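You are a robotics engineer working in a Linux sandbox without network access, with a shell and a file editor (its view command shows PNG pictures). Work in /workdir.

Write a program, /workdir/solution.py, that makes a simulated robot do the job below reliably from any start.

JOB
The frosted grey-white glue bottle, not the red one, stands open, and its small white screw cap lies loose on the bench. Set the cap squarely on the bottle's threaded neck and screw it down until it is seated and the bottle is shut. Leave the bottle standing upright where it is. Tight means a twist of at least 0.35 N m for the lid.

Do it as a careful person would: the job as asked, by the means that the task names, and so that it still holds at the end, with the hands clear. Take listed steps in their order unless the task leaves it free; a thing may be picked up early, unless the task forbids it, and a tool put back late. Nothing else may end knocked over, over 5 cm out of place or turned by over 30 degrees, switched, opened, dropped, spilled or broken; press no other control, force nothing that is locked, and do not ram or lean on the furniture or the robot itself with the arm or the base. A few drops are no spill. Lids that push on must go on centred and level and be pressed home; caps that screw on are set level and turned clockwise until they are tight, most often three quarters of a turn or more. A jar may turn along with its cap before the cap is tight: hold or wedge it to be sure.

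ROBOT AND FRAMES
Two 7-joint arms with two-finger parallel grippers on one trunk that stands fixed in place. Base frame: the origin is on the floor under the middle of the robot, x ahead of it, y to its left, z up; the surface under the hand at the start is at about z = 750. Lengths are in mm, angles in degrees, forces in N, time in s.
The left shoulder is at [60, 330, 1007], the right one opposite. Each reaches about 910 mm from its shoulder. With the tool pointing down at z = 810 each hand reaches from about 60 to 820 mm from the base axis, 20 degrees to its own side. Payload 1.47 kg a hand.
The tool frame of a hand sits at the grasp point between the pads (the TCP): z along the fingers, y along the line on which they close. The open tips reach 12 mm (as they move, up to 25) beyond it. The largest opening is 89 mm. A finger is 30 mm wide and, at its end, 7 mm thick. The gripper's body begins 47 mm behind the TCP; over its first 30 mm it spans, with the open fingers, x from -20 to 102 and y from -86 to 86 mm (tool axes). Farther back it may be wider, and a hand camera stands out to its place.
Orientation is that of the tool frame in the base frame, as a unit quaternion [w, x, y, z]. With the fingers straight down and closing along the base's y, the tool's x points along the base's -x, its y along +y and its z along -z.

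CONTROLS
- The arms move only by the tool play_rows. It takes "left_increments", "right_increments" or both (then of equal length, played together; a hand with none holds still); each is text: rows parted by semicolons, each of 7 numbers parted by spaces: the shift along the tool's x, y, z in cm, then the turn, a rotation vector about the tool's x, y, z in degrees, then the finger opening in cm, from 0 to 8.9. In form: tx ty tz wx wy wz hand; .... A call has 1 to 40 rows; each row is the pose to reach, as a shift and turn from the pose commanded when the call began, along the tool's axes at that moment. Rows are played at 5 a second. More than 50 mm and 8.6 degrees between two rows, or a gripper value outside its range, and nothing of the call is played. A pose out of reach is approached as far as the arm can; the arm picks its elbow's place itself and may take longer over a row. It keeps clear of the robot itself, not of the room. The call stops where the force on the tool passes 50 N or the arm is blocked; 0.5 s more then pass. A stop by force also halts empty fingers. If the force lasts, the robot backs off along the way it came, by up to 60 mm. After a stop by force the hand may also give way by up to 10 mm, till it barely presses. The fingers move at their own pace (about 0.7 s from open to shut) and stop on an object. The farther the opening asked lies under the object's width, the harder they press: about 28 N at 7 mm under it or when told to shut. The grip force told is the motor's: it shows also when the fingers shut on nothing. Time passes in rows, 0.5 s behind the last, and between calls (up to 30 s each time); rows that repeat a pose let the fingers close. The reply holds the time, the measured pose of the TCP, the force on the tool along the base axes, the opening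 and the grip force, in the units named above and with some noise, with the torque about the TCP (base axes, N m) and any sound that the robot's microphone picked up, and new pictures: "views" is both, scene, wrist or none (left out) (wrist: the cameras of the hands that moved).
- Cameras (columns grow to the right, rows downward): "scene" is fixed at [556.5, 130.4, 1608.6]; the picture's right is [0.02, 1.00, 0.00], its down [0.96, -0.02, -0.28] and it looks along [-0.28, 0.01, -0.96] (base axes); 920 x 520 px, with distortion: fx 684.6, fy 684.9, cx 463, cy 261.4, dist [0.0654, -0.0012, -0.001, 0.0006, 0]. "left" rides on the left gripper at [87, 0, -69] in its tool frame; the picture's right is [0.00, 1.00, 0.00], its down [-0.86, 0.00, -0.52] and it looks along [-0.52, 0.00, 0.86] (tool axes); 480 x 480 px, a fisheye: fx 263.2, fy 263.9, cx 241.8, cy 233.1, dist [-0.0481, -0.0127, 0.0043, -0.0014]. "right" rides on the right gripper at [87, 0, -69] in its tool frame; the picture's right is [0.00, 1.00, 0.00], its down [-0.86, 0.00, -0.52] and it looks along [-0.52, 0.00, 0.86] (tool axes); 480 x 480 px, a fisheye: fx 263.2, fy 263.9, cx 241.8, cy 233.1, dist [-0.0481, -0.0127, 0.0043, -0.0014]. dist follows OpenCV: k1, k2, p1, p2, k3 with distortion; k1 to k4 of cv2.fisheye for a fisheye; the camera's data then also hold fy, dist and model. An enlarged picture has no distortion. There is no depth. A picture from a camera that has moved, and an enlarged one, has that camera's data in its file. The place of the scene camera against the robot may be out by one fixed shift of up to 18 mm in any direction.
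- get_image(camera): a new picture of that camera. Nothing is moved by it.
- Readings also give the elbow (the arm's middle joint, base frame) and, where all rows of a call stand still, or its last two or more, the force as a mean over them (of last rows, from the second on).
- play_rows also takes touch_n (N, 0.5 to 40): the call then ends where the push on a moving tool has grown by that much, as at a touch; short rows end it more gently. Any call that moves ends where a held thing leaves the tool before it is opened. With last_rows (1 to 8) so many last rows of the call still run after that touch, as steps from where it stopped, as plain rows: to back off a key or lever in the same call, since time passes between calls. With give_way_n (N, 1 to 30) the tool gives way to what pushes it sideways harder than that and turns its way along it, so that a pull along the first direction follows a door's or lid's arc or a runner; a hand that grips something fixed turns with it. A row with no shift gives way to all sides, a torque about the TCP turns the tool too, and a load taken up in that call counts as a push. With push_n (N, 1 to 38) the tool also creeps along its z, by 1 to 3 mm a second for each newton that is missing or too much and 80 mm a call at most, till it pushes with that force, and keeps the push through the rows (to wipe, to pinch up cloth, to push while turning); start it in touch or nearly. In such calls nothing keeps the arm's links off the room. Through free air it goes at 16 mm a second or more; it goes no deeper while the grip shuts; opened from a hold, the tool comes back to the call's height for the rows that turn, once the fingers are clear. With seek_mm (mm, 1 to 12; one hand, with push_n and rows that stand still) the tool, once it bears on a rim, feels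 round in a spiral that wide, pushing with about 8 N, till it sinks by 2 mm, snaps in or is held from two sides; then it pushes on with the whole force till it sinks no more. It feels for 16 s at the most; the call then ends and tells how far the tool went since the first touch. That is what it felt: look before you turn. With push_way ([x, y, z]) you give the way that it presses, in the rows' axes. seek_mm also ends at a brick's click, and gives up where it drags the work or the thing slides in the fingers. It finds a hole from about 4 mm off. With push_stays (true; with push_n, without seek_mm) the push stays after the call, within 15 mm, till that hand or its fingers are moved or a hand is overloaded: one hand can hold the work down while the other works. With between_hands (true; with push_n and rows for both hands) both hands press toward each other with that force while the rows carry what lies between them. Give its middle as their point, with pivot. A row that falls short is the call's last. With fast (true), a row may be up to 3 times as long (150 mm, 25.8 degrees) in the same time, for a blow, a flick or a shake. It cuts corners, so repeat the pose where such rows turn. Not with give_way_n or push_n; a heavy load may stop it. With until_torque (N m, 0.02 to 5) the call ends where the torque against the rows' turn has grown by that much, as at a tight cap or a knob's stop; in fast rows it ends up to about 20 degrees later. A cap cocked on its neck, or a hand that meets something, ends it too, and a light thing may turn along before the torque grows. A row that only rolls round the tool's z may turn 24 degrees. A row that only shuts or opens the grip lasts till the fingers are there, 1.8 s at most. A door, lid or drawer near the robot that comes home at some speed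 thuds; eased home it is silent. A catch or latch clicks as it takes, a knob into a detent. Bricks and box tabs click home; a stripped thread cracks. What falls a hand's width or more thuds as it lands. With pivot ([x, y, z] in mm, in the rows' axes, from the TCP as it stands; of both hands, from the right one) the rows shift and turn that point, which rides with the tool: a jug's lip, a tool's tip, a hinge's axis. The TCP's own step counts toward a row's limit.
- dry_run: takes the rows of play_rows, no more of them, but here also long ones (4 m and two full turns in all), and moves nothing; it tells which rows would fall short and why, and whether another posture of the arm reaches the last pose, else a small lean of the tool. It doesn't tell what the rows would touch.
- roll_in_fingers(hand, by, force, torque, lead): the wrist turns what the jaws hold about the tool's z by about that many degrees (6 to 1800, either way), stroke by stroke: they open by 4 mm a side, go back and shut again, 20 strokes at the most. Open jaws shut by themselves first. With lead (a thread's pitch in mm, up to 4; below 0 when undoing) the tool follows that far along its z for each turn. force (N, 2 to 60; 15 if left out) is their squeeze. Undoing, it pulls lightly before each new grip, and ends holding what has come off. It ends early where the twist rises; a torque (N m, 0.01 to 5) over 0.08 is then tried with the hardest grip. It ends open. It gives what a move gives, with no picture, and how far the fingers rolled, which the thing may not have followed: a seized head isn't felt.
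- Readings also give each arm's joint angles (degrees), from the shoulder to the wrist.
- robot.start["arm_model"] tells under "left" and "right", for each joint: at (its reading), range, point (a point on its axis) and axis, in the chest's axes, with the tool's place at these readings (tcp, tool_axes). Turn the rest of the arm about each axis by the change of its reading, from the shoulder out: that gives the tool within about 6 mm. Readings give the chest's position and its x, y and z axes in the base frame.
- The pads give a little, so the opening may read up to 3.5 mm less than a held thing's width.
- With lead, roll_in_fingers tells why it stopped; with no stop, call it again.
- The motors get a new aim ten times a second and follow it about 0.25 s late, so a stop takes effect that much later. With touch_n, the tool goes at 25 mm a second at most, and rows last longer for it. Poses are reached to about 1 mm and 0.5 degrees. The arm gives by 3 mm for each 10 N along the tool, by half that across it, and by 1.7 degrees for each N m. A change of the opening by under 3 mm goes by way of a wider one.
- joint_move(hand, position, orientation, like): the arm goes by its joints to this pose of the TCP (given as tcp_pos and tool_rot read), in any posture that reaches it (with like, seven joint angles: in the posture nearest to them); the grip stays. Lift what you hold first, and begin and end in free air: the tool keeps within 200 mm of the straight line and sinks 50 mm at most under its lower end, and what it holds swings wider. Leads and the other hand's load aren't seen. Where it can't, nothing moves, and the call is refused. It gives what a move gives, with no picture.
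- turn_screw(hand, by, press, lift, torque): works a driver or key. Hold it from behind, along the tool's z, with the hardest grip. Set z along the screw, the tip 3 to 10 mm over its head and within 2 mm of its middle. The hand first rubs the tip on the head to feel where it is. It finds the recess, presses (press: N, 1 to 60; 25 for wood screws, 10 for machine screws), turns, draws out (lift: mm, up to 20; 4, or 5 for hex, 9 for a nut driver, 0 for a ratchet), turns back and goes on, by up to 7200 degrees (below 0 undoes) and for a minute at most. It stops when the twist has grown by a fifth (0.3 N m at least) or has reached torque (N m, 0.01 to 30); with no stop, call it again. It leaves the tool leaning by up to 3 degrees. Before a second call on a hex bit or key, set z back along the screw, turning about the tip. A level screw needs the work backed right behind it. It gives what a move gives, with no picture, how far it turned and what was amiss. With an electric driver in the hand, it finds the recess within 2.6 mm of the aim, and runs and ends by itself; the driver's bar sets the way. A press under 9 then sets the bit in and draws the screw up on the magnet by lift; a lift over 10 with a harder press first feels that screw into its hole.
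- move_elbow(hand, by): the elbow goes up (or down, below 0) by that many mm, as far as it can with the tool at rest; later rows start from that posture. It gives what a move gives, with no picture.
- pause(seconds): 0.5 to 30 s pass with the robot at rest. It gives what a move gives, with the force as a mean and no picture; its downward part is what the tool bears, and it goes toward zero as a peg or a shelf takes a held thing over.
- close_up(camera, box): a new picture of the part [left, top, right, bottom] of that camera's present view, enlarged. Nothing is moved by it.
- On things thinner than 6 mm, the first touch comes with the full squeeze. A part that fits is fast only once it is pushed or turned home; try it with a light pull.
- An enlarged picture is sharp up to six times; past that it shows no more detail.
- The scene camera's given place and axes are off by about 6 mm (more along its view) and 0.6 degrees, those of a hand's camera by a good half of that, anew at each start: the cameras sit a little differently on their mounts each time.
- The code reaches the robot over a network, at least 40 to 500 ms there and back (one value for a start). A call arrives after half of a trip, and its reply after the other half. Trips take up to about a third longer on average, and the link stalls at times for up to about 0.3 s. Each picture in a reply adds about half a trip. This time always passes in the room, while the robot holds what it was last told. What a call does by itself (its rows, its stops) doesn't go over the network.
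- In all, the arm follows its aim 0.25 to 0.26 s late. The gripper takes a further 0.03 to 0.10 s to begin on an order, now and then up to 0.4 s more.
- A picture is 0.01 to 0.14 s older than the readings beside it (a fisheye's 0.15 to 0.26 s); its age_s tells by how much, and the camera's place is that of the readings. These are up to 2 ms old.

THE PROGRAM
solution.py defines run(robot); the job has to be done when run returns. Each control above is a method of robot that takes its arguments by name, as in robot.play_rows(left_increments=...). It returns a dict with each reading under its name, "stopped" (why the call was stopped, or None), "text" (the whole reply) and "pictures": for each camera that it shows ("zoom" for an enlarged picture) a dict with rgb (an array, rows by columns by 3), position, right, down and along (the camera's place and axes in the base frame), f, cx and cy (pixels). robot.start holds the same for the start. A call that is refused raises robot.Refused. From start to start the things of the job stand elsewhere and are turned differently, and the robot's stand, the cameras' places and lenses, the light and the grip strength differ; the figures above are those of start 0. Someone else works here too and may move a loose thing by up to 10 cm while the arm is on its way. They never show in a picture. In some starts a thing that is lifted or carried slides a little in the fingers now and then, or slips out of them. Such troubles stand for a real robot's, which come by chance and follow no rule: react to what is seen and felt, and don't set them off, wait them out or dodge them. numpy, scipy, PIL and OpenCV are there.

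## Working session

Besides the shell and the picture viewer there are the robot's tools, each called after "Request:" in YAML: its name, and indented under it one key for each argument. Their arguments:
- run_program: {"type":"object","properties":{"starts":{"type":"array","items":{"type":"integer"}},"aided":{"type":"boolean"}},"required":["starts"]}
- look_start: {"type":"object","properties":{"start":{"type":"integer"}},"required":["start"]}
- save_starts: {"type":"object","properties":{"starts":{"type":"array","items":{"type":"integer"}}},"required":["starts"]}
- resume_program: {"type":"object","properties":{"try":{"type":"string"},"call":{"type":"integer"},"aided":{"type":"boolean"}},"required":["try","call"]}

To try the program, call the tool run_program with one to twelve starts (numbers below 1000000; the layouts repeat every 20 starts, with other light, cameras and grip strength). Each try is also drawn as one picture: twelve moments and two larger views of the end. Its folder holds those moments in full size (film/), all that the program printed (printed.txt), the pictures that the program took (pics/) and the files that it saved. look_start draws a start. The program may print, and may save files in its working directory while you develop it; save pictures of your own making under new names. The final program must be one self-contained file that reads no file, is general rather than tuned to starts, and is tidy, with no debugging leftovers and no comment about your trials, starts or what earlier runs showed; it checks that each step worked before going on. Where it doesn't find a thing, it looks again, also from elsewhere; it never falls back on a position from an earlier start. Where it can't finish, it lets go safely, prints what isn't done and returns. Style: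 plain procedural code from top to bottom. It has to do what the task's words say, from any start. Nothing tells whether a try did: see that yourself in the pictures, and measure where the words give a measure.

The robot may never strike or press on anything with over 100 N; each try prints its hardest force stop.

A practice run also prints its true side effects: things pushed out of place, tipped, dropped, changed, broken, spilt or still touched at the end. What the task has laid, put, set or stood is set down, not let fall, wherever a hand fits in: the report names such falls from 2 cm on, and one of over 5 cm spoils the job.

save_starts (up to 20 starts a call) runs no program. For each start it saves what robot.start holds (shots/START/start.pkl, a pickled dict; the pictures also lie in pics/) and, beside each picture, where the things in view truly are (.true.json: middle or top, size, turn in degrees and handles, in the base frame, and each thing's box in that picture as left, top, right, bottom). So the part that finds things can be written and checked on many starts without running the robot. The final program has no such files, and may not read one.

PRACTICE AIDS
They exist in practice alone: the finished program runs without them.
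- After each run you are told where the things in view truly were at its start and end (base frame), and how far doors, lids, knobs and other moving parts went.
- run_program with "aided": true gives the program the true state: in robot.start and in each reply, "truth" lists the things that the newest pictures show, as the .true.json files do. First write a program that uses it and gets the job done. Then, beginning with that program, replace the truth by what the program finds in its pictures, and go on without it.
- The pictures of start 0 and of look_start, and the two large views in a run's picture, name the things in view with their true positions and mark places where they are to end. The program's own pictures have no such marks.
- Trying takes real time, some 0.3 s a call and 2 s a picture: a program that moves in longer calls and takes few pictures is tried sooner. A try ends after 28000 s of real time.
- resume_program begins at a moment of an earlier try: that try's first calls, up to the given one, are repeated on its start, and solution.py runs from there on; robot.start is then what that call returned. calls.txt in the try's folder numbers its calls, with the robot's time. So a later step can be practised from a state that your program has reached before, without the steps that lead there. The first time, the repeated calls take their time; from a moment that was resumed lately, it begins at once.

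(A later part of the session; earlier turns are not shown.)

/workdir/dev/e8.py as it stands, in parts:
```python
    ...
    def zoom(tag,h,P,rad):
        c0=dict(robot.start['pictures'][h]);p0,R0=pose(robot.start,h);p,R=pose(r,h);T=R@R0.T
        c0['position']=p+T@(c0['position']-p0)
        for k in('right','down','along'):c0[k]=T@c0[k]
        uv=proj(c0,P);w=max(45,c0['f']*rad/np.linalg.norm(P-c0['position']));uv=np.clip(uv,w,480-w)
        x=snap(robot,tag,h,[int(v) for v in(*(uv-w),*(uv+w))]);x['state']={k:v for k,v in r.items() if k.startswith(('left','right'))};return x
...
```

Request:
run_program:
  starts: [82,85,86,87,89,90,92,93,94,97,80,81]

```text
start 82: the program ran to its end; ended at 182 s after 81 calls; force stops 0; side effects: none; picture: runs/019_start82/film.png
truly, at the start (base frame, mm): glue bottle middle [412.0, 184.0, 811.0], turned -135.0 degrees; lid middle [470.0, -70.0, 758.0], turned 90.0 degrees; lid middle [700.0, 150.0, 878.0], turned 46.0 degrees; bag of spare wheels middle [642.0, 282.0, 754.0]; frosted plastic cup middle [659.0, 383.0, 793.0], turned 90.0 degrees; glue remover bottle middle [700.0, 150.0, 816.0], turned 46.0 degrees; domed cream lid middle [716.0, 291.0, 779.0], turned 90.0 degrees; hand cream pot middle [716.0, 291.0, 759.0], turned 90.0 degrees; hair tie middle [717.0, 294.0, 752.0]; masking tape middle [595.0, 520.0, 762.0], turned 90.0 degrees; glue-stained reject hull middle [743.0, -34.0, 767.0], turned 152.0 degrees; taped flap dish middle [748.0, 393.0, 756.0], turned 90.0 degrees; spare wheel middle [777.0, 255.0, 753.0], turned 90.0 degrees; wheel dish middle [793.0, 279.0, 757.0], turned 90.0 degrees; hatch cover middle [796.0, 269.0, 755.0], turned 160.0 degrees; spare wheel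 middle [795.0, 270.0, 753.0], turned 90.0 degrees
truly, at the end (base frame, mm): glue bottle middle [412.0, 184.0, 811.0], turned -135.0 degrees; lid middle [412.0, 184.0, 869.0], turned 150.0 degrees; lid middle [700.0, 150.0, 878.0], turned 46.0 degrees; glue remover bottle middle [700.0, 150.0, 816.0], turned 46.0 degrees; bag of spare wheels middle [642.0, 282.0, 754.0]; glue-stained reject hull middle [743.0, -34.0, 767.0], turned 152.0 degrees; frosted plastic cup middle [659.0, 383.0, 793.0], turned 90.0 degrees; tank hull middle [760.0, 4.0, 759.0], turned 151.0 degrees; domed cream lid middle [716.0, 291.0, 779.0], turned 90.0 degrees; hand cream pot middle [716.0, 291.0, 759.0], turned 90.0 degrees; hair tie middle [717.0, 294.0, 752.0]
truly, parts that move: dial turns from 0 (shut) to 355 (open) degrees: 0 at the start, 0 to 0 on the way, 0 at the end

start 85: the program ran to its end; ended at 194 s after 90 calls; force stops 0; side effects: none; picture: runs/019_start85/film.png
truly, at the start (base frame, mm): glue bottle middle [412.0, 113.0, 811.0], turned 72.0 degrees; lid middle [700.0, 150.0, 878.0], turned 46.0 degrees; lid middle [470.0, -70.0, 758.0], turned 90.0 degrees; bag of spare wheels middle [642.0, 282.0, 754.0]; frosted plastic cup middle [659.0, 383.0, 793.0], turned 90.0 degrees; glue remover bottle middle [700.0, 150.0, 816.0], turned 46.0 degrees; domed cream lid middle [716.0, 291.0, 779.0], turned 90.0 degrees; hand cream pot middle [716.0, 291.0, 759.0], turned 90.0 degrees; hair tie middle [717.0, 294.0, 752.0]; masking tape middle [595.0, 520.0, 762.0], turned 90.0 degrees; taped flap dish middle [748.0, 393.0, 756.0], turned 90.0 degrees; wheel dish middle [793.0, 279.0, 757.0], turned 90.0 degrees
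truly, at the end (base frame, mm): glue bottle middle [411.0, 113.0, 811.0], turned 72.0 degrees; lid middle [411.0, 113.0, 869.0], turned 159.0 degrees; lid middle [700.0, 150.0, 878.0], turned 46.0 degrees; glue remover bottle middle [700.0, 150.0, 816.0], turned 46.0 degrees; glue-stained reject hull middle [743.0, -34.0, 767.0], turned 152.0 degrees; bag of spare wheels middle [642.0, 282.0, 754.0]; tank hull middle [760.0, 4.0, 759.0], turned 151.0 degrees; domed cream lid middle [716.0, 291.0, 779.0], turned 90.0 degrees; frosted plastic cup middle [659.0, 383.0, 793.0], turned 90.0 degrees; hand cream pot middle [716.0, 291.0, 759.0], turned 90.0 degrees; hair tie middle [717.0, 294.0, 752.0]
truly, parts that move: dial turns from 0 (shut) to 355 (open) degrees: 0 at the start, 0 to 0 on the way, 0 at the end; drying fan vanes turns from 0 (shut) to 180 (open) degrees: 0 at the start, 0 to 0 on the way, 0 at the end

start 86: the program ran to its end; ended at 176 s after 84 calls; force stops 0; side effects: none; picture: runs/019_start86/film.png
truly, at the start (base frame, mm): glue bottle middle [471.0, -176.0, 811.0], turned -106.0 degrees; lid middle [470.0, -70.0, 758.0], turned 90.0 degrees; lid middle [700.0, 150.0, 878.0], turned 46.0 degrees; glue remover bottle middle [700.0, 150.0, 816.0], turned 46.0 degrees; bag of spare wheels middle [642.0, 282.0, 754.0]; glue-stained reject hull middle [743.0, -34.0, 767.0], turned 152.0 degrees; tank hull middle [760.0, 5.0, 759.0], turned 151.0 degrees; drying fan vanes middle [483.0, -693.0, 1015.0], turned to 0.0 degrees (shut 0.0, open 180.0); domed cream lid middle [716.0, 291.0, 779.0], turned 90.0 degrees; hand cream pot middle [716.0, 291.0, 759.0], turned 90.0 degrees; hair tie middle [717.0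, 294.0, 752.0]; frosted plastic cup middle [659.0, 383.0, 793.0], turned 90.0 degrees; dial middle [610.0, -510.0, 798.0], turned to 0.0 degrees (shut 0.0, open 355.0); spare wheel middle [777.0, 256.0, 753.0], turned 90.0 degrees; taped toothpick middle [801.0, 189.0, 752.0], turned -173.0 degrees; spare wheel middle [801.0, 232.0, 751.0], turned 90.0 degrees
truly, at the end (base frame, mm): glue bottle middle [471.0, -175.0, 811.0], turned -107.0 degrees; lid middle [471.0, -175.0, 869.0], turned -180.0 degrees; lid middle [700.0, 150.0, 878.0], turned 46.0 degrees; glue remover bottle middle [700.0, 150.0, 816.0], turned 46.0 degrees; glue-stained reject hull middle [743.0, -34.0, 767.0], turned 152.0 degrees; tank hull middle [760.0, 5.0, 759.0], turned 151.0 degrees; bag of spare wheels middle [642.0, 282.0, 754.0]; curing timer middle [610.0, -510.0, 767.0], turned 100.0 degrees; domed cream lid middle [716.0, 291.0, 779.0], turned 90.0 degrees
truly, parts that move: drying fan vanes turns from 0 (shut) to 180 (open) degrees: 0 at the start, 0 to 0 on the way, 0 at the end; dial turns from 0 (shut) to 355 (open) degrees: 0 at the start, 0 to 0 on the way, 0 at the end

start 87: the program ran to its end; ended at 213 s after 93 calls; force stops 0; side effects: none; picture: runs/019_start87/film.png
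truly, at the start (base frame, mm): glue bottle middle [427.0, 201.0, 811.0], turned 160.0 degrees; lid middle [420.0, -70.0, 758.0], turned 90.0 degrees; frosted plastic cup middle [609.0, 383.0, 793.0], turned 90.0 degrees; lid middle [650.0, 150.0, 878.0], turned 46.0 degrees; masking tape middle [545.0, 520.0, 762.0], turned 90.0 degrees; glue-stained reject hull middle [693.0, -34.0, 767.0], turned 152.0 degrees; bag of spare wheels middle [592.0, 282.0, 754.0]; glue remover bottle middle [650.0, 150.0, 816.0], turned 46.0 degrees; tank hull middle [710.0, 5.0, 759.0], turned 151.0 degrees; domed cream lid middle [666.0, 291.0, 779.0], turned 90.0 degrees; hand cream pot middle [666.0, 291.0, 759.0], turned 90.0 degrees; hair tie middle [667.0, 294.0, 752.0]; taped flap dish middle [697.0, 394.0, 756.0], turned 90.0 degrees; reject bin middle [595.0, 670.0, 813.0], turned 90.0 degrees
truly, at the end (base frame, mm): glue bottle middle [427.0, 202.0, 811.0], turned 160.0 degrees; lid middle [427.0, 202.0, 869.0], turned 156.0 degrees; lid middle [650.0, 150.0, 878.0], turned 46.0 degrees; glue remover bottle middle [650.0, 150.0, 816.0], turned 46.0 degrees; bag of spare wheels middle [592.0, 282.0, 754.0]; glue-stained reject hull middle [693.0, -34.0, 767.0], turned 152.0 degrees; frosted plastic cup middle [609.0, 383.0, 793.0], turned 90.0 degrees; domed cream lid middle [666.0, 291.0, 779.0], turned 90.0 degrees; tank hull middle [710.0, 5.0, 759.0], turned 151.0 degrees; hand cream pot middle [666.0, 291.0, 759.0], turned 90.0 degrees; hair tie middle [667.0, 294.0, 752.0]; hatch cover middle [667.0, 382.0, 752.0], turned 90.0 degrees; rolled tape stub middle [715.0, 296.0, 754.0], turned 93.0 degrees; spare wheel middle [727.0, 256.0, 753.0], turned 90.0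 degrees; armour plate middle [725.0, 281.0, 752.0], turned 130.0 degrees; armour plate middle [724.0, 298.0, 752.0], turned 110.0 degrees
truly, parts that move: dial turns from 0 (shut) to 355 (open) degrees: 0 at the start, 0 to 0 on the way, 0 at the end; drying fan vanes turns from 0 (shut) to 180 (open) degrees: 0 at the start, 0 to 0 on the way, 0 at the end

start 89: the program ran to its end; ended at 268 s after 107 calls; force stops 0; side effects: none; picture: runs/019_start89/film.png
truly, at the start (base frame, mm): glue bottle middle [333.0, -123.0, 811.0], turned -159.0 degrees; lid middle [470.0, -70.0, 758.0], turned 90.0 degrees; lid middle [700.0, 150.0, 878.0], turned 46.0 degrees; glue remover bottle middle [700.0, 150.0, 816.0], turned 46.0 degrees; drying fan vanes middle [483.0, -693.0, 1015.0], turned to 0.0 degrees (shut 0.0, open 180.0); dial middle [610.0, -510.0, 798.0], turned to 0.0 degrees (shut 0.0, open 355.0); glue-stained reject hull middle [743.0, -34.0, 767.0], turned 152.0 degrees; bag of spare wheels middle [642.0, 282.0, 754.0]; tank hull middle [760.0, 4.0, 759.0], turned 151.0 degrees; curing timer middle [610.0, -510.0, 767.0], turned 100.0 degrees; domed cream lid middle [716.0, 291.0, 779.0], turned 90.0 degrees; drying fan middle [446.0, -712.0, 949.0], turned 117.0 degrees; hand cream pot middle [716.0, 291.0, 759.0], turned 90.0 degrees; hair tie middle [717.0, 294.0, 752.0]; frosted plastic cup middle [659.0, 383.0, 793.0], turned 90.0 degrees; drying fan speed dial middle [508.0, -680.0, 797.0], turned to 0.0 degrees (shut 0.0, open 120.0)
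truly, at the end (base frame, mm): glue bottle middle [332.0, -122.0, 811.0], turned -160.0 degrees; lid middle [332.0, -122.0, 869.0], turned -153.0 degrees; lid middle [700.0, 150.0, 878.0], turned 46.0 degrees; glue remover bottle middle [700.0, 150.0, 816.0], turned 46.0 degrees; glue-stained reject hull middle [743.0, -34.0, 767.0], turned 152.0 degrees; tank hull middle [760.0, 4.0, 759.0], turned 151.0 degrees; bag of spare wheels middle [642.0, 282.0, 754.0]
truly, parts that move: drying fan vanes turns from 0 (shut) to 180 (open) degrees: 0 at the start, 0 to 0 on the way, 0 at the end; dial turns from 0 (shut) to 355 (open) degrees: 0 at the start, 0 to 0 on the way, 0 at the end; drying fan speed dial turns from 0 (shut) to 120 (open) degrees: 0 at the start, 0 to 0 on the way, 0 at the end; work lamp switch slides from 0 (shut) to 2 (open) mm: -0 at the start, -0 to -0 on the way, -0 at the end
Starting over: the cap is no longer where it was

start 90: the program ran to its end; ended at 208 s after 86 calls; force stops 0; side effects: none; picture: runs/019_start90/film.png
truly, at the start (base frame, mm): glue bottle middle [545.0, 138.0, 811.0], turned -111.0 degrees; lid middle [520.0, -70.0, 758.0], turned 90.0 degrees; lid middle [750.0, 150.0, 878.0], turned 46.0 degrees; bag of spare wheels middle [692.0, 282.0, 754.0]; glue remover bottle middle [750.0, 150.0, 816.0], turned 46.0 degrees; frosted plastic cup middle [709.0, 383.0, 793.0], turned 90.0 degrees; domed cream lid middle [766.0, 291.0, 779.0], turned 90.0 degrees; hand cream pot middle [766.0, 291.0, 759.0], turned 90.0 degrees; hair tie middle [767.0, 294.0, 752.0]; masking tape middle [645.0, 520.0, 762.0], turned 90.0 degrees
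truly, at the end (base frame, mm): glue bottle middle [545.0, 138.0, 811.0], turned -112.0 degrees; lid middle [545.0, 138.0, 869.0], turned 149.0 degrees; lid middle [750.0, 150.0, 878.0], turned 46.0 degrees; glue remover bottle middle [750.0, 150.0, 816.0], turned 46.0 degrees; glue-stained reject hull middle [793.0, -34.0, 767.0], turned 152.0 degrees; bag of spare wheels middle [692.0, 282.0, 754.0]; tank hull middle [810.0, 5.0, 759.0], turned 151.0 degrees; domed cream lid middle [766.0, 291.0, 779.0], turned 90.0 degrees; hair tie crimp middle [744.0, 295.0, 752.0], turned 87.0 degrees; hand cream pot middle [766.0, 291.0, 759.0], turned 90.0 degrees; frosted plastic cup middle [709.0, 383.0, 793.0], turned 90.0 degrees; hair tie middle [767.0, 294.0, 752.0]; taped toothpick middle [851.0, 189.0, 752.0], turned -173.0 degrees; wheel dish middle [843.0, 280.0, 757.0], turned 90.0 degrees; glue needle middle [920.0, 194.0, 788.0], turned 91.0 degrees; taped flap dish middle [797.0, 394.0, 756.0], turned 90.0 degrees

start 92: the program ran to its end; ended at 172 s after 80 calls; force stops 0; side effects: none; picture: runs/019_start92/film.png
truly, at the start (base frame, mm): glue bottle middle [331.0, -7.0, 811.0], turned -102.0 degrees; lid middle [700.0, 150.0, 878.0], turned 46.0 degrees; lid middle [470.0, -70.0, 758.0], turned 90.0 degrees; glue remover bottle middle [700.0, 150.0, 816.0], turned 46.0 degrees; bag of spare wheels middle [642.0, 282.0, 754.0]; frosted plastic cup middle [659.0, 383.0, 793.0], turned 90.0 degrees; domed cream lid middle [716.0, 291.0, 779.0], turned 90.0 degrees; hand cream pot middle [716.0, 291.0, 759.0], turned 90.0 degrees; hair tie middle [717.0, 294.0, 752.0]; dial middle [610.0, -510.0, 798.0], turned to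 0.0 degrees (shut 0.0, open 355.0)
truly, at the end (base frame, mm): glue bottle middle [330.0, -6.0, 811.0], turned -102.0 degrees; lid middle [330.0, -6.0, 869.0], turned -141.0 degrees; lid middle [700.0, 150.0, 878.0], turned 46.0 degrees; glue remover bottle middle [700.0, 150.0, 816.0], turned 46.0 degrees; bag of spare wheels middle [642.0, 282.0, 754.0]; frosted plastic cup middle [659.0, 383.0, 793.0], turned 90.0 degrees; domed cream lid middle [716.0, 291.0, 779.0], turned 90.0 degrees; hand cream pot middle [716.0, 291.0, 759.0], turned 90.0 degrees; hair tie middle [717.0, 294.0, 752.0]; glue-stained reject hull middle [743.0, -34.0, 767.0], turned 152.0 degrees
truly, parts that move: dial turns from 0 (shut) to 355 (open) degrees: 0 at the start, 0 to 0 on the way, 0 at the end

start 93: the program ran to its end; ended at 187 s after 84 calls; force stops 0; side effects: none; picture: runs/019_start93/film.png
truly, at the start (base frame, mm): glue bottle middle [458.0, 87.0, 811.0], turned 133.0 degrees; lid middle [750.0, 200.0, 878.0], turned 46.0 degrees; lid middle [520.0, -20.0, 758.0], turned 90.0 degrees; bag of spare wheels middle [692.0, 332.0, 754.0]; frosted plastic cup middle [709.0, 433.0, 793.0], turned 90.0 degrees; glue remover bottle middle [750.0, 200.0, 816.0], turned 46.0 degrees; domed cream lid middle [766.0, 341.0, 779.0], turned 90.0 degrees; hand cream pot middle [766.0, 341.0, 759.0], turned 90.0 degrees; hair tie middle [767.0, 344.0, 752.0]; masking tape middle [645.0, 570.0, 762.0], turned 90.0 degrees; taped flap dish middle [797.0, 444.0, 756.0], turned 90.0 degrees; wheel dish middle [843.0, 330.0, 757.0], turned 90.0 degrees; glue-stained reject hull middle [793.0, 16.0, 767.0], turned 152.0 degrees
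truly, at the end (base frame, mm): glue bottle middle [458.0, 87.0, 811.0], turned 133.0 degrees; lid middle [458.0, 87.0, 869.0], turned 147.0 degrees; lid middle [750.0, 200.0, 878.0], turned 46.0 degrees; glue remover bottle middle [750.0, 200.0, 816.0], turned 46.0 degrees; glue-stained reject hull middle [793.0, 16.0, 767.0], turned 152.0 degrees; tank hull middle [810.0, 55.0, 759.0], turned 151.0 degrees; bag of spare wheels middle [692.0, 332.0, 754.0]
truly, parts that move: dial turns from 0 (shut) to 355 (open) degrees: 0 at the start, 0 to 0 on the way, 0 at the end; drying fan vanes turns from 0 (shut) to 180 (open) degrees: 0 at the start, 0 to 0 on the way, 0 at the end

start 94: the program ran to its end; ended at 190 s after 84 calls; force stops 0; side effects: none; picture: runs/019_start94/film.png
truly, at the start (base frame, mm): glue bottle middle [456.0, 135.0, 811.0], turned -49.0 degrees; lid middle [650.0, 200.0, 878.0], turned 46.0 degrees; lid middle [420.0, -20.0, 758.0], turned 90.0 degrees; bag of spare wheels middle [592.0, 332.0, 754.0]; frosted plastic cup middle [609.0, 433.0, 793.0], turned 90.0 degrees; glue remover bottle middle [650.0, 200.0, 816.0], turned 46.0 degrees; domed cream lid middle [666.0, 341.0, 779.0], turned 90.0 degrees; hand cream pot middle [666.0, 341.0, 759.0], turned 90.0 degrees; hair tie middle [667.0, 344.0, 752.0]; glue-stained reject hull middle [693.0, 16.0, 767.0], turned 152.0 degrees; masking tape middle [545.0, 570.0, 762.0], turned 90.0 degrees; tank hull middle [710.0, 55.0, 759.0], turned 151.0 degrees; taped flap dish middle [697.0, 444.0, 756.0], turned 90.0 degrees; wheel dish middle [743.0, 329.0, 757.0], turned 90.0 degrees
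truly, at the end (base frame, mm): glue bottle middle [456.0, 135.0, 811.0], turned -49.0 degrees; lid middle [456.0, 135.0, 869.0], turned 150.0 degrees; lid middle [650.0, 200.0, 878.0], turned 46.0 degrees; glue remover bottle middle [650.0, 200.0, 816.0], turned 46.0 degrees; glue-stained reject hull middle [693.0, 16.0, 767.0], turned 152.0 degrees; tank hull middle [710.0, 55.0, 759.0], turned 151.0 degrees; bag of spare wheels middle [592.0, 332.0, 754.0]; domed cream lid middle [666.0, 341.0, 779.0], turned 90.0 degrees; hand cream pot middle [666.0, 341.0, 759.0], turned 90.0 degrees; hair tie middle [667.0, 344.0, 752.0]; frosted plastic cup middle [609.0, 433.0, 793.0], turned 90.0 degrees; spare wheel middle [727.0, 306.0, 753.0], turned 90.0 degrees; taped toothpick middle [751.0, 239.0, 752.0], turned -173.0 degrees; spare wheel middle [751.0, 282.0, 751.0], turned 90.0 degrees; rolled tape stub middle [715.0, 346.0, 754.0], turned 93.0 degrees; armour plate middle [725.0, 331.0, 752.0], turned 130.0 degrees
truly, parts that move: dial turns from 0 (shut) to 355 (open) degrees: 0 at the start, 0 to 0 on the way, 0 at the end; drying fan vanes turns from 0 (shut) to 180 (open) degrees: 0 at the start, 0 to 0 on the way, 0 at the end; drying fan speed dial turns from 0 (shut) to 120 (open) degrees: 0 at the start, 0 to 0 on the way, 0 at the end

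start 97: the program ran to its end; ended at 267 s after 119 calls; force stops 0; side effects: none; picture: runs/019_start97/film.png
truly, at the start (base frame, mm): glue bottle middle [472.0, 330.0, 811.0], turned 20.0 degrees; lid middle [520.0, -20.0, 758.0], turned 90.0 degrees; lid middle [750.0, 200.0, 878.0], turned 46.0 degrees; masking tape middle [645.0, 570.0, 762.0], turned 90.0 degrees; frosted plastic cup middle [709.0, 433.0, 793.0], turned 90.0 degrees; glue remover bottle middle [750.0, 200.0, 816.0], turned 46.0 degrees; glue-stained reject hull middle [793.0, 16.0, 767.0], turned 152.0 degrees
truly, at the end (base frame, mm): glue bottle middle [472.0, 329.0, 811.0], turned 19.0 degrees; lid middle [472.0, 329.0, 869.0], turned 61.0 degrees; lid middle [750.0, 200.0, 878.0], turned 46.0 degrees; glue remover bottle middle [750.0, 200.0, 816.0], turned 46.0 degrees; bag of spare wheels middle [692.0, 332.0, 754.0]; frosted plastic cup middle [709.0, 433.0, 793.0], turned 90.0 degrees; domed cream lid middle [766.0, 341.0, 779.0], turned 90.0 degrees; hand cream pot middle [766.0, 341.0, 759.0], turned 90.0 degrees; masking tape middle [645.0, 570.0, 762.0], turned 90.0 degrees; hair tie middle [767.0, 344.0, 752.0]; hatch cover middle [768.0, 431.0, 752.0], turned 90.0 degrees; glue-stained reject hull middle [793.0, 16.0, 767.0], turned 152.0 degrees; mud flap middle [788.0, 429.0, 754.0], turned -171.0 degrees; tank hull middle [810.0, 54.0, 759.0], turned 151.0 degrees; mud flap middle [787.0, 430.0, 752.0], turned 122.0 degrees; mud flap middle [797.0, 421.0, 754.0], turned 10.0 degrees
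truly, parts that move: dial turns from 0 (shut) to 355 (open) degrees: 0 at the start, 0 to 0 on the way, 0 at the end; drying fan vanes turns from 0 (shut) to 180 (open) degrees: 0 at the start, 0 to 0 on the way, 0 at the end
Starting over: stopped in row 14 (left hand): the held thing left the tool; the commanded pose is now the measured one

start 80: the program ran to its end; ended at 207 s after 81 calls; force stops 0; side effects: none; picture: runs/019_start80/film.png
truly, at the start (base frame, mm): glue bottle middle [493.0, 156.0, 811.0], turned -90.0 degrees; lid middle [470.0, -20.0, 758.0], turned 90.0 degrees; lid middle [700.0, 200.0, 878.0], turned 46.0 degrees; glue remover bottle middle [700.0, 200.0, 816.0], turned 46.0 degrees; bag of spare wheels middle [642.0, 332.0, 754.0]; frosted plastic cup middle [659.0, 433.0, 793.0], turned 90.0 degrees
truly, at the end (base frame, mm): glue bottle middle [493.0, 156.0, 811.0], turned -90.0 degrees; lid middle [493.0, 156.0, 869.0], turned 144.0 degrees; lid middle [700.0, 200.0, 878.0], turned 46.0 degrees; glue remover bottle middle [700.0, 200.0, 816.0], turned 46.0 degrees; glue-stained reject hull middle [743.0, 16.0, 767.0], turned 152.0 degrees; bag of spare wheels middle [642.0, 332.0, 754.0]; tank hull middle [760.0, 54.0, 759.0], turned 151.0 degrees; domed cream lid middle [716.0, 341.0, 779.0], turned 90.0 degrees; hand cream pot middle [716.0, 341.0, 759.0], turned 90.0 degrees; hair tie middle [717.0, 344.0, 752.0]; frosted plastic cup middle [659.0, 433.0, 793.0], turned 90.0 degrees; taped toothpick middle [801.0, 238.0, 752.0], turned -173.0 degrees; wheel dish middle [793.0, 329.0, 757.0], turned 90.0 degrees; hatch cover middle [718.0, 431.0, 752.0], turned 90.0 degrees
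truly, parts that move: dial turns from 0 (shut) to 355 (open) degrees: 0 at the start, 0 to 0 on the way, 0 at the end; drying fan vanes turns from 0 (shut) to 180 (open) degrees: 0 at the start, 0 to 0 on the way, 0 at the end; drying fan speed dial turns from 0 (shut) to 120 (open) degrees: 0 at the start, 0 to 0 on the way, 0 at the end

start 81: the program ran to its end; ended at 733 s after 262 calls; force stops 0; side effects: none; picture: runs/019_start81/film.png
truly, at the start (base frame, mm): glue bottle middle [257.0, 219.0, 811.0], turned 43.0 degrees; lid middle [420.0, -20.0, 758.0], turned 90.0 degrees; frosted plastic cup middle [609.0, 433.0, 793.0], turned 90.0 degrees; masking tape middle [545.0, 570.0, 762.0], turned 90.0 degrees; bag of spare wheels middle [592.0, 332.0, 754.0]; lid middle [650.0, 200.0, 878.0], turned 46.0 degrees; domed cream lid middle [666.0, 341.0, 779.0], turned 90.0 degrees; hand cream pot middle [666.0, 341.0, 759.0], turned 90.0 degrees; hair tie middle [667.0, 344.0, 752.0]; taped flap dish middle [697.0, 444.0, 756.0], turned 90.0 degrees; reject bin middle [595.0, 720.0, 813.0], turned 90.0 degrees; glue remover bottle middle [650.0, 200.0, 816.0], turned 46.0 degrees; glue-stained reject hull middle [693.0, 16.0, 767.0], turned 152.0 degrees; wheel dish middle [743.0, 329.0, 757.0], turned 90.0 degrees; tank hull middle [710.0, 55.0, 759.0], turned 151.0 degrees
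truly, at the end (base frame, mm): glue bottle middle [257.0, 219.0, 811.0], turned 43.0 degrees; lid middle [257.0, 219.0, 869.0], turned -133.0 degrees; glue remover bottle middle [650.0, 200.0, 816.0], turned 46.0 degrees; bag of spare wheels middle [592.0, 332.0, 754.0]; glue-stained reject hull middle [693.0, 16.0, 767.0], turned 152.0 degrees
truly, parts that move: dial turns from 0 (shut) to 355 (open) degrees: 0 at the start, 0 to 0 on the way, 0 at the end; drying fan vanes turns from 0 (shut) to 180 (open) degrees: 0 at the start, 0 to 0 on the way, 0 at the end; drying fan speed dial turns from 0 (shut) to 120 (open) degrees: 0 at the start, 0 to 0 on the way, 0 at the end
Starting over: the cap has slipped out of the fingers
Starting over: the cap has slipped out of the fingers
Starting over: the cap has slipped out of the fingers
```

View /workdir/runs/019_start81/film.png

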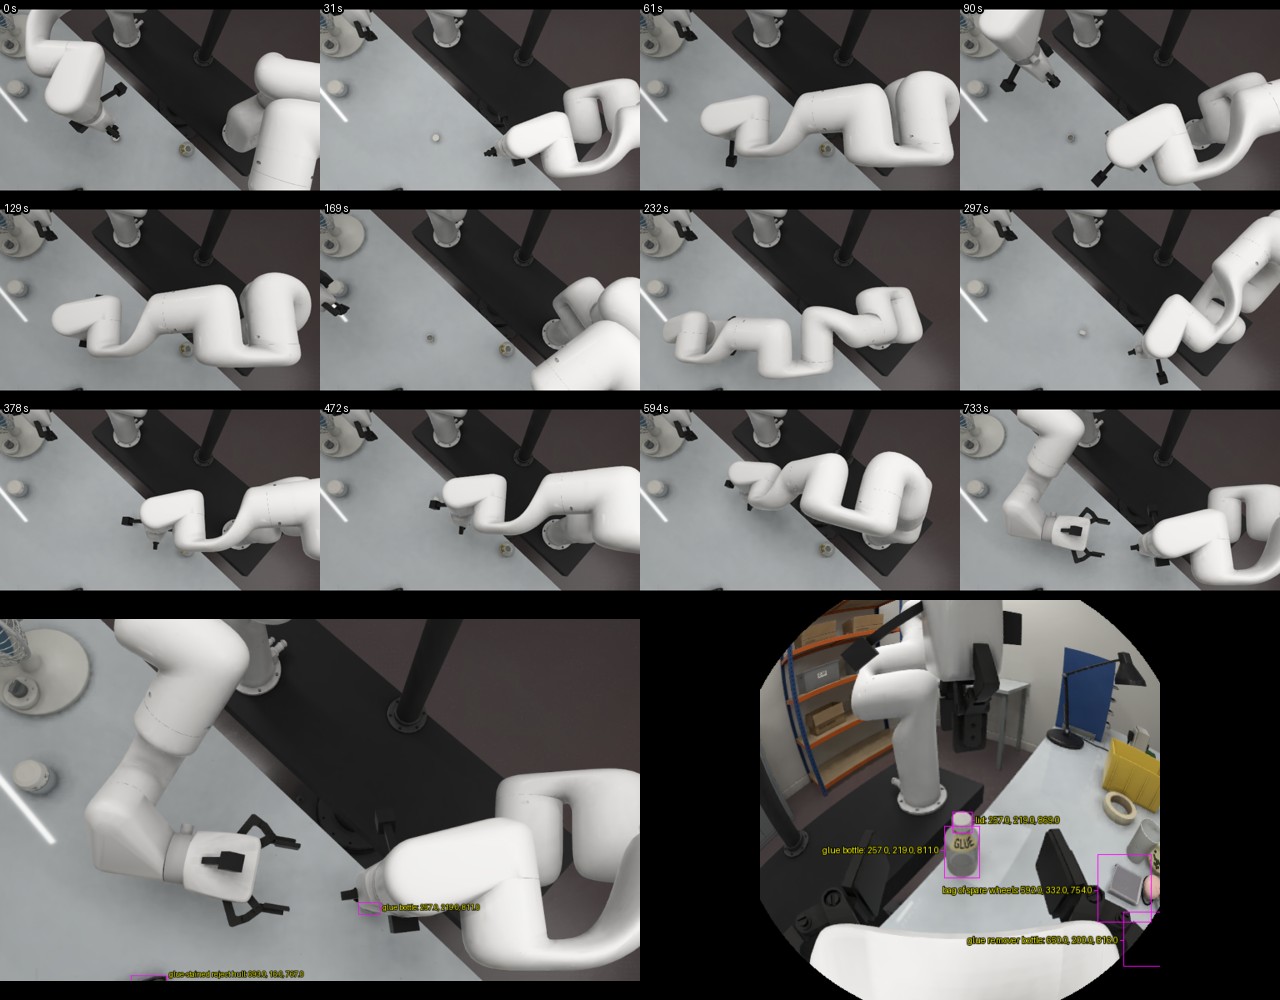

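```bash
cd /workdir; cut -c1-150 runs/019_start81/calls.txt | awk '{print}' | head -5; grep -n -i -E "stop|left the tool" runs/019_start81/calls.txt | cut -c1-200 | head -30; ls runs/019_start81/pics | head -100 | tr '\n' ' '
```

```text
1 3.9 s joint_move
2 7.5 s joint_move
3 7.8 s get_image
4 8.2 s get_image
5 15.2 s close_up
000_left.json 000_left.png 000_right.json 000_right.png 000_scene.json 000_scene.png 004_left.json 004_left.png 005_right.json 005_right.png 006_zoom.json 006_zoom.png 008_zoom.json 008_zoom.png 013_zoom.json 013_zoom.png 016_zoom.json 016_zoom.png 021_zoom.json 021_zoom.png 024_zoom.json 024_zoom.png 030_zoom.json 030_zoom.png 039_left.json 039_left.png 040_right.json 040_right.png 041_zoom.json 041_zoom.png 042_zoom.json 042_zoom.png 047_zoom.json 047_zoom.png 050_zoom.json 050_zoom.png 054_zoom.json 054_zoom.png 057_zoom.json 057_zoom.png 064_zoom.json 064_zoom.png 073_left.json 073_left.png 074_right.json 074_right.png 075_zoom.json 075_zoom.png 076_zoom.json 076_zoom.png 081_zoom.json 081_zoom.png 083_zoom.json 083_zoom.png 087_zoom.json 087_zoom.png 090_zoom.json 090_zoom.png 097_zoom.json 097_zoom.png 111_left.json 111_left.png 112_right.json 112_right.png 113_zoom.json 113_zoom.png 114_zoom.json 114_zoom.png 118_zoom.json 118_zoom.png 121_zoom.json 121_zoom.png 124_zoom.json 124_zoom.png 127_zoom.json 127_zoom.png 131_zoom.json 131_zoom.png 140_left.json 140_left.png 141_right.json 141_right.png 142_zoom.json 142_zoom.png 143_zoom.json 143_zoom.png 144_zoom.json 144_zoom.png 148_zoom.json 148_zoom.png 150_zoom.json 150_zoom.png 154_zoom.json 154_zoom.png 156_zoom.json 156_zoom.png 162_zoom.json 162_zoom.png 177_left.json 177_left.png 
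```

```bash
cd /workdir; cat dev/main.py dev/wrap.py > solution.py; cat runs/019_start81/calls.txt | awk '{printf "%s:%s:%s ", $1,$2,substr($4,1,2)}' | cut -c1-2500
```

```text
1:3.9:jo 2:7.5:jo 3:7.8:ge 4:8.2:ge 5:15.2:cl 6:20.2:cl 7:24.7:jo 8:30.7:pl 9:31.0:cl 10:39.8:pl 11:40.0:cl 12:46.1:pl 13:51.5:pl 14:51.8:cl 15:60.4:pl 16:60.7:cl 17:63.5:pl 18:67.9:pl 19:74.5:pl 20:74.8:cl 21:77.8:pl 22:79.2:pl 23:82.0:pl 24:83.6:pl 25:85.5:jo 26:89.7:jo 27:90.0:ge 28:90.4:ge 29:94.3:cl 30:97.2:cl 31:101.9:jo 32:107.9:pl 33:108.2:cl 34:116.9:pl 35:117.2:cl 36:123.1:pl 37:128.5:pl 38:128.8:cl 39:137.3:pl 40:137.6:cl 41:139.5:pl 42:144.3:pl 43:150.6:pl 44:152.2:pl 45:153.8:pl 46:154.1:cl 47:157.2:pl 48:158.8:pl 49:161.4:pl 50:163.0:pl 51:165.4:jo 52:169.2:jo 53:169.5:ge 54:169.9:ge 55:175.7:cl 56:178.9:cl 57:183.2:jo 58:189.2:pl 59:189.5:cl 60:198.2:pl 61:198.5:cl 62:204.4:pl 63:209.8:pl 64:210.1:cl 65:218.8:pl 66:219.0:cl 67:220.9:pl 68:225.7:pl 69:232.0:pl 70:233.6:pl 71:235.2:pl 72:235.5:cl 73:238.6:pl 74:240.0:pl 75:242.8:pl 76:248.6:pl 77:251.2:pl 78:254.4:pl 79:256.0:pl 80:257.4:pl 81:260.2:pl 82:263.6:jo 83:267.4:jo 84:267.7:ge 85:268.1:ge 86:273.0:cl 87:276.3:cl 88:281.3:jo 89:287.3:pl 90:287.6:cl 91:296.4:pl 92:296.7:cl 93:303.0:pl 94:308.6:pl 95:308.9:cl 96:318.4:pl 97:318.7:cl 98:321.3:pl 99:323.9:pl 100:330.2:pl 101:330.5:cl 102:333.6:pl 103:335.2:pl 104:336.8:pl 105:339.6:pl 106:341.2:pl 107:344.1:jo 108:346.9:jo 109:347.2:ge 110:347.6:ge 111:351.0:cl 112:353.3:cl 113:354.6:cl 114:358.0:jo 115:361.8:pl 116:362.1:cl 117:370.9:pl 118:371.2:cl 119:377.7:pl 120:383.5:pl 121:383.8:cl 122:392.4:pl 123:392.6:cl 124:394.5:pl 125:398.9:pl 126:405.3:pl 127:406.9:pl 128:407.2:cl 129:410.3:pl 130:411.9:pl 131:413.5:pl 132:414.9:pl 133:417.6:pl 134:423.5:pl 135:426.1:pl 136:429.4:pl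 137:430.9:pl 138:432.3:pl 139:435.1:pl 140:439.4:jo 141:442.2:jo 142:442.5:ge 143:443.0:ge 144:446.5:cl 145:448.6:cl 146:452.5:jo 147:456.4:pl 148:456.7:cl 149:465.4:pl 150:465.7:cl 151:472.2:pl 152:478.0:pl 153:478.3:cl 154:487.4:pl 155:487.7:cl 156:490.2:pl 157:492.8:pl 158:499.1:pl 159:500.7:pl 160:501.0:cl 161:504.1:pl 162:505.7:pl 163:507.3:pl 164:510.1:pl 165:514.7:pl 166:517.3:pl 167:520.7:pl 168:522.3:pl 169:523.7:pl 170:526.5:pl 171:530.7:jo 172:533.5:jo 173:533.8:ge 174:534.2:ge 175:537.9:cl 176:541.7:cl 177:545.2:jo 178:549.0:pl 179:549.3:cl 180:558.3:pl 181:558.6:cl 182:565.2:pl 183:571.0:pl 184:571.3:cl 185:580.0:pl 186:580.3:cl 187:582.8:pl 188:586.8:pl 189:593.4:pl 190:595.0:pl 191:596.5:pl 192:596.8:cl 193:600.0:pl 194:601.5:pl 195:604.3:pl 196:610.0:pl 197:611.2:pl 198:614.3:jo 199:614.6:cl 200:618.0:pl 201:619.6:pl 202:619.9:cl 203:622.3:pl 204
```

Request:
run_program:
  starts: [81,89]
  aided: true

```text
start 81: the program ran to its end; ended at 203 s after 89 calls; force stops 0; side effects: none; picture: runs/020_start81/film.png
truly, at the start (base frame, mm): glue bottle middle [257.0, 219.0, 811.0], turned 43.0 degrees; lid middle [420.0, -20.0, 758.0], turned 90.0 degrees; frosted plastic cup middle [609.0, 433.0, 793.0], turned 90.0 degrees; masking tape middle [545.0, 570.0, 762.0], turned 90.0 degrees; bag of spare wheels middle [592.0, 332.0, 754.0]; lid middle [650.0, 200.0, 878.0], turned 46.0 degrees; domed cream lid middle [666.0, 341.0, 779.0], turned 90.0 degrees; hand cream pot middle [666.0, 341.0, 759.0], turned 90.0 degrees; hair tie middle [667.0, 344.0, 752.0]; taped flap dish middle [697.0, 444.0, 756.0], turned 90.0 degrees; reject bin middle [595.0, 720.0, 813.0], turned 90.0 degrees; glue remover bottle middle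 [650.0, 200.0, 816.0], turned 46.0 degrees; glue-stained reject hull middle [693.0, 16.0, 767.0], turned 152.0 degrees; wheel dish middle [743.0, 329.0, 757.0], turned 90.0 degrees; tank hull middle [710.0, 55.0, 759.0], turned 151.0 degrees
truly, at the end (base frame, mm): glue bottle middle [258.0, 219.0, 811.0], turned 43.0 degrees; lid middle [258.0, 219.0, 869.0], turned 175.0 degrees; lid middle [650.0, 200.0, 878.0], turned 46.0 degrees; glue remover bottle middle [650.0, 200.0, 816.0], turned 46.0 degrees; bag of spare wheels middle [592.0, 332.0, 754.0]; glue-stained reject hull middle [693.0, 16.0, 767.0], turned 152.0 degrees; tank hull middle [710.0, 55.0, 759.0], turned 151.0 degrees
truly, parts that move: dial turns from 0 (shut) to 355 (open) degrees: 0 at the start, 0 to 0 on the way, 0 at the end; drying fan vanes turns from 0 (shut) to 180 (open) degrees: 0 at the start, 0 to 0 on the way, 0 at the end; drying fan speed dial turns from 0 (shut) to 120 (open) degrees: 0 at the start, 0 to 0 on the way, 0 at the end
seek 1 ['0.54']

start 89: the program ran to its end; ended at 215 s after 89 calls; force stops 0; side effects: none; picture: runs/020_start89/film.png
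truly, at the start (base frame, mm): glue bottle middle [333.0, -123.0, 811.0], turned -159.0 degrees; lid middle [470.0, -70.0, 758.0], turned 90.0 degrees; lid middle [700.0, 150.0, 878.0], turned 46.0 degrees; glue remover bottle middle [700.0, 150.0, 816.0], turned 46.0 degrees; drying fan vanes middle [483.0, -693.0, 1015.0], turned to 0.0 degrees (shut 0.0, open 180.0); dial middle [610.0, -510.0, 798.0], turned to 0.0 degrees (shut 0.0, open 355.0); glue-stained reject hull middle [743.0, -34.0, 767.0], turned 152.0 degrees; bag of spare wheels middle [642.0, 282.0, 754.0]; tank hull middle [760.0, 4.0, 759.0], turned 151.0 degrees; curing timer middle [610.0, -510.0, 767.0], turned 100.0 degrees; domed cream lid middle [716.0, 291.0, 779.0], turned 90.0 degrees; drying fan middle [446.0, -712.0, 949.0], turned 117.0 degrees; hand cream pot middle [716.0, 291.0, 759.0], turned 90.0 degrees; hair tie middle [717.0, 294.0, 752.0]; frosted plastic cup middle [659.0, 383.0, 793.0], turned 90.0 degrees; drying fan speed dial middle [508.0, -680.0, 797.0], turned to 0.0 degrees (shut 0.0, open 120.0)
truly, at the end (base frame, mm): glue bottle middle [331.0, -122.0, 811.0], turned -160.0 degrees; lid middle [331.0, -122.0, 869.0], turned -153.0 degrees; lid middle [700.0, 150.0, 878.0], turned 46.0 degrees; glue remover bottle middle [700.0, 150.0, 816.0], turned 46.0 degrees; glue-stained reject hull middle [743.0, -34.0, 767.0], turned 152.0 degrees; tank hull middle [760.0, 4.0, 759.0], turned 151.0 degrees; bag of spare wheels middle [642.0, 282.0, 754.0]
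truly, parts that move: drying fan vanes turns from 0 (shut) to 180 (open) degrees: 0 at the start, 0 to 0 on the way, 0 at the end; dial turns from 0 (shut) to 355 (open) degrees: 0 at the start, 0 to 0 on the way, 0 at the end; drying fan speed dial turns from 0 (shut) to 120 (open) degrees: 0 at the start, 0 to 0 on the way, 0 at the end
seek 1 ['0.56']
```

```bash
cd /workdir; python3 - <<'EOF'
from PIL import Image, ImageDraw
import glob,os
def sheet(fs,out,n=6,s=230):
    im=Image.new('RGB',(n*s,((len(fs)+n-1)//n)*s))
    for i,f in enumerate(fs):
        a=Image.open(f).convert('RGB').resize((s,s));ImageDraw.Draw(a).text((3,3),os.path.basename(f),fill=(255,0,0));im.paste(a,(i%n*s,i//n*s))
    im.save(out)
fs=[f for f in sorted(glob.glob('runs/019_start89/pics/*.png')) if '000_' not in f][:18]
sheet(fs,'dev/pics/s89.png')
fs=[f for f in sorted(glob.glob('runs/019_start81/pics/*zoom.png'))][:30]
sheet(fs,'dev/pics/s81.png')
EOF
head -40 runs/019_start89/calls.txt | awk '{printf "%s:%s:%s ", $1,$2,substr($4,1,2)}'
```

```text
1:4.1:jo 2:8.0:jo 3:8.4:ge 4:9.0:ge 5:16.0:cl 6:20.9:cl 7:26.5:jo 8:31.4:pl 9:33.1:pl 10:33.5:cl 11:43.2:pl 12:43.6:cl 13:49.3:jo 14:52.3:jo 15:52.7:ge 16:53.4:ge 17:59.1:cl 18:63.0:cl 19:68.0:jo 20:71.5:pl 21:71.9:cl 22:81.0:pl 23:81.4:cl 24:91.2:pl 25:91.6:cl 26:100.5:pl 27:100.9:cl 28:104.1:pl 29:108.7:pl 30:115.4:pl 31:117.1:pl 32:118.8:pl 33:119.3:cl 34:122.5:pl 35:124.3:pl 36:126.0:pl 37:127.8:pl 38:130.7:pl 39:134.6:pl 40:136.3:pl Traceback (most recent call last):
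  File "<stdin>", line 9, in <module>
  File "<stdin>", line 7, in sheet
    fp = builtins.open(filename, "w+b")
FileNotFoundError: [Errno 2] No such file or directory: 'dev/pics/s89.png'
```

View /workdir/dev/pics/s89.png

```text
The path /workdir/dev/pics/s89.png does not exist. Please provide a valid path.
```

View /workdir/dev/pics/s81.png

```text
The path /workdir/dev/pics/s81.png does not exist. Please provide a valid path.
```

```bash
cd /workdir; mkdir -p pics; cat > dev/sheet.py <<'EOF'
from PIL import Image, ImageDraw
import glob,os,sys
def sheet(fs,out,n=6,s=230):
    im=Image.new('RGB',(n*s,((len(fs)+n-1)//n)*s))
    for i,f in enumerate(fs):
        a=Image.open(f).convert('RGB').resize((s,s));ImageDraw.Draw(a).text((3,3),os.path.basename(f),fill=(255,0,0));im.paste(a,(i%n*s,i//n*s))
    im.save(out)
run,pat,a,b,out=sys.argv[1:6]
fs=[f for f in sorted(glob.glob(f'/workdir/runs/{run}/pics/*{pat}.png')) if '/000_' not in f][int(a):int(b)]
sheet(fs,out)
EOF
python3 dev/sheet.py 019_start89 '' 0 18 pics/s89.png; python3 dev/sheet.py 019_start81 zoom 0 30 pics/s81.png
```

```text
(no output)
```

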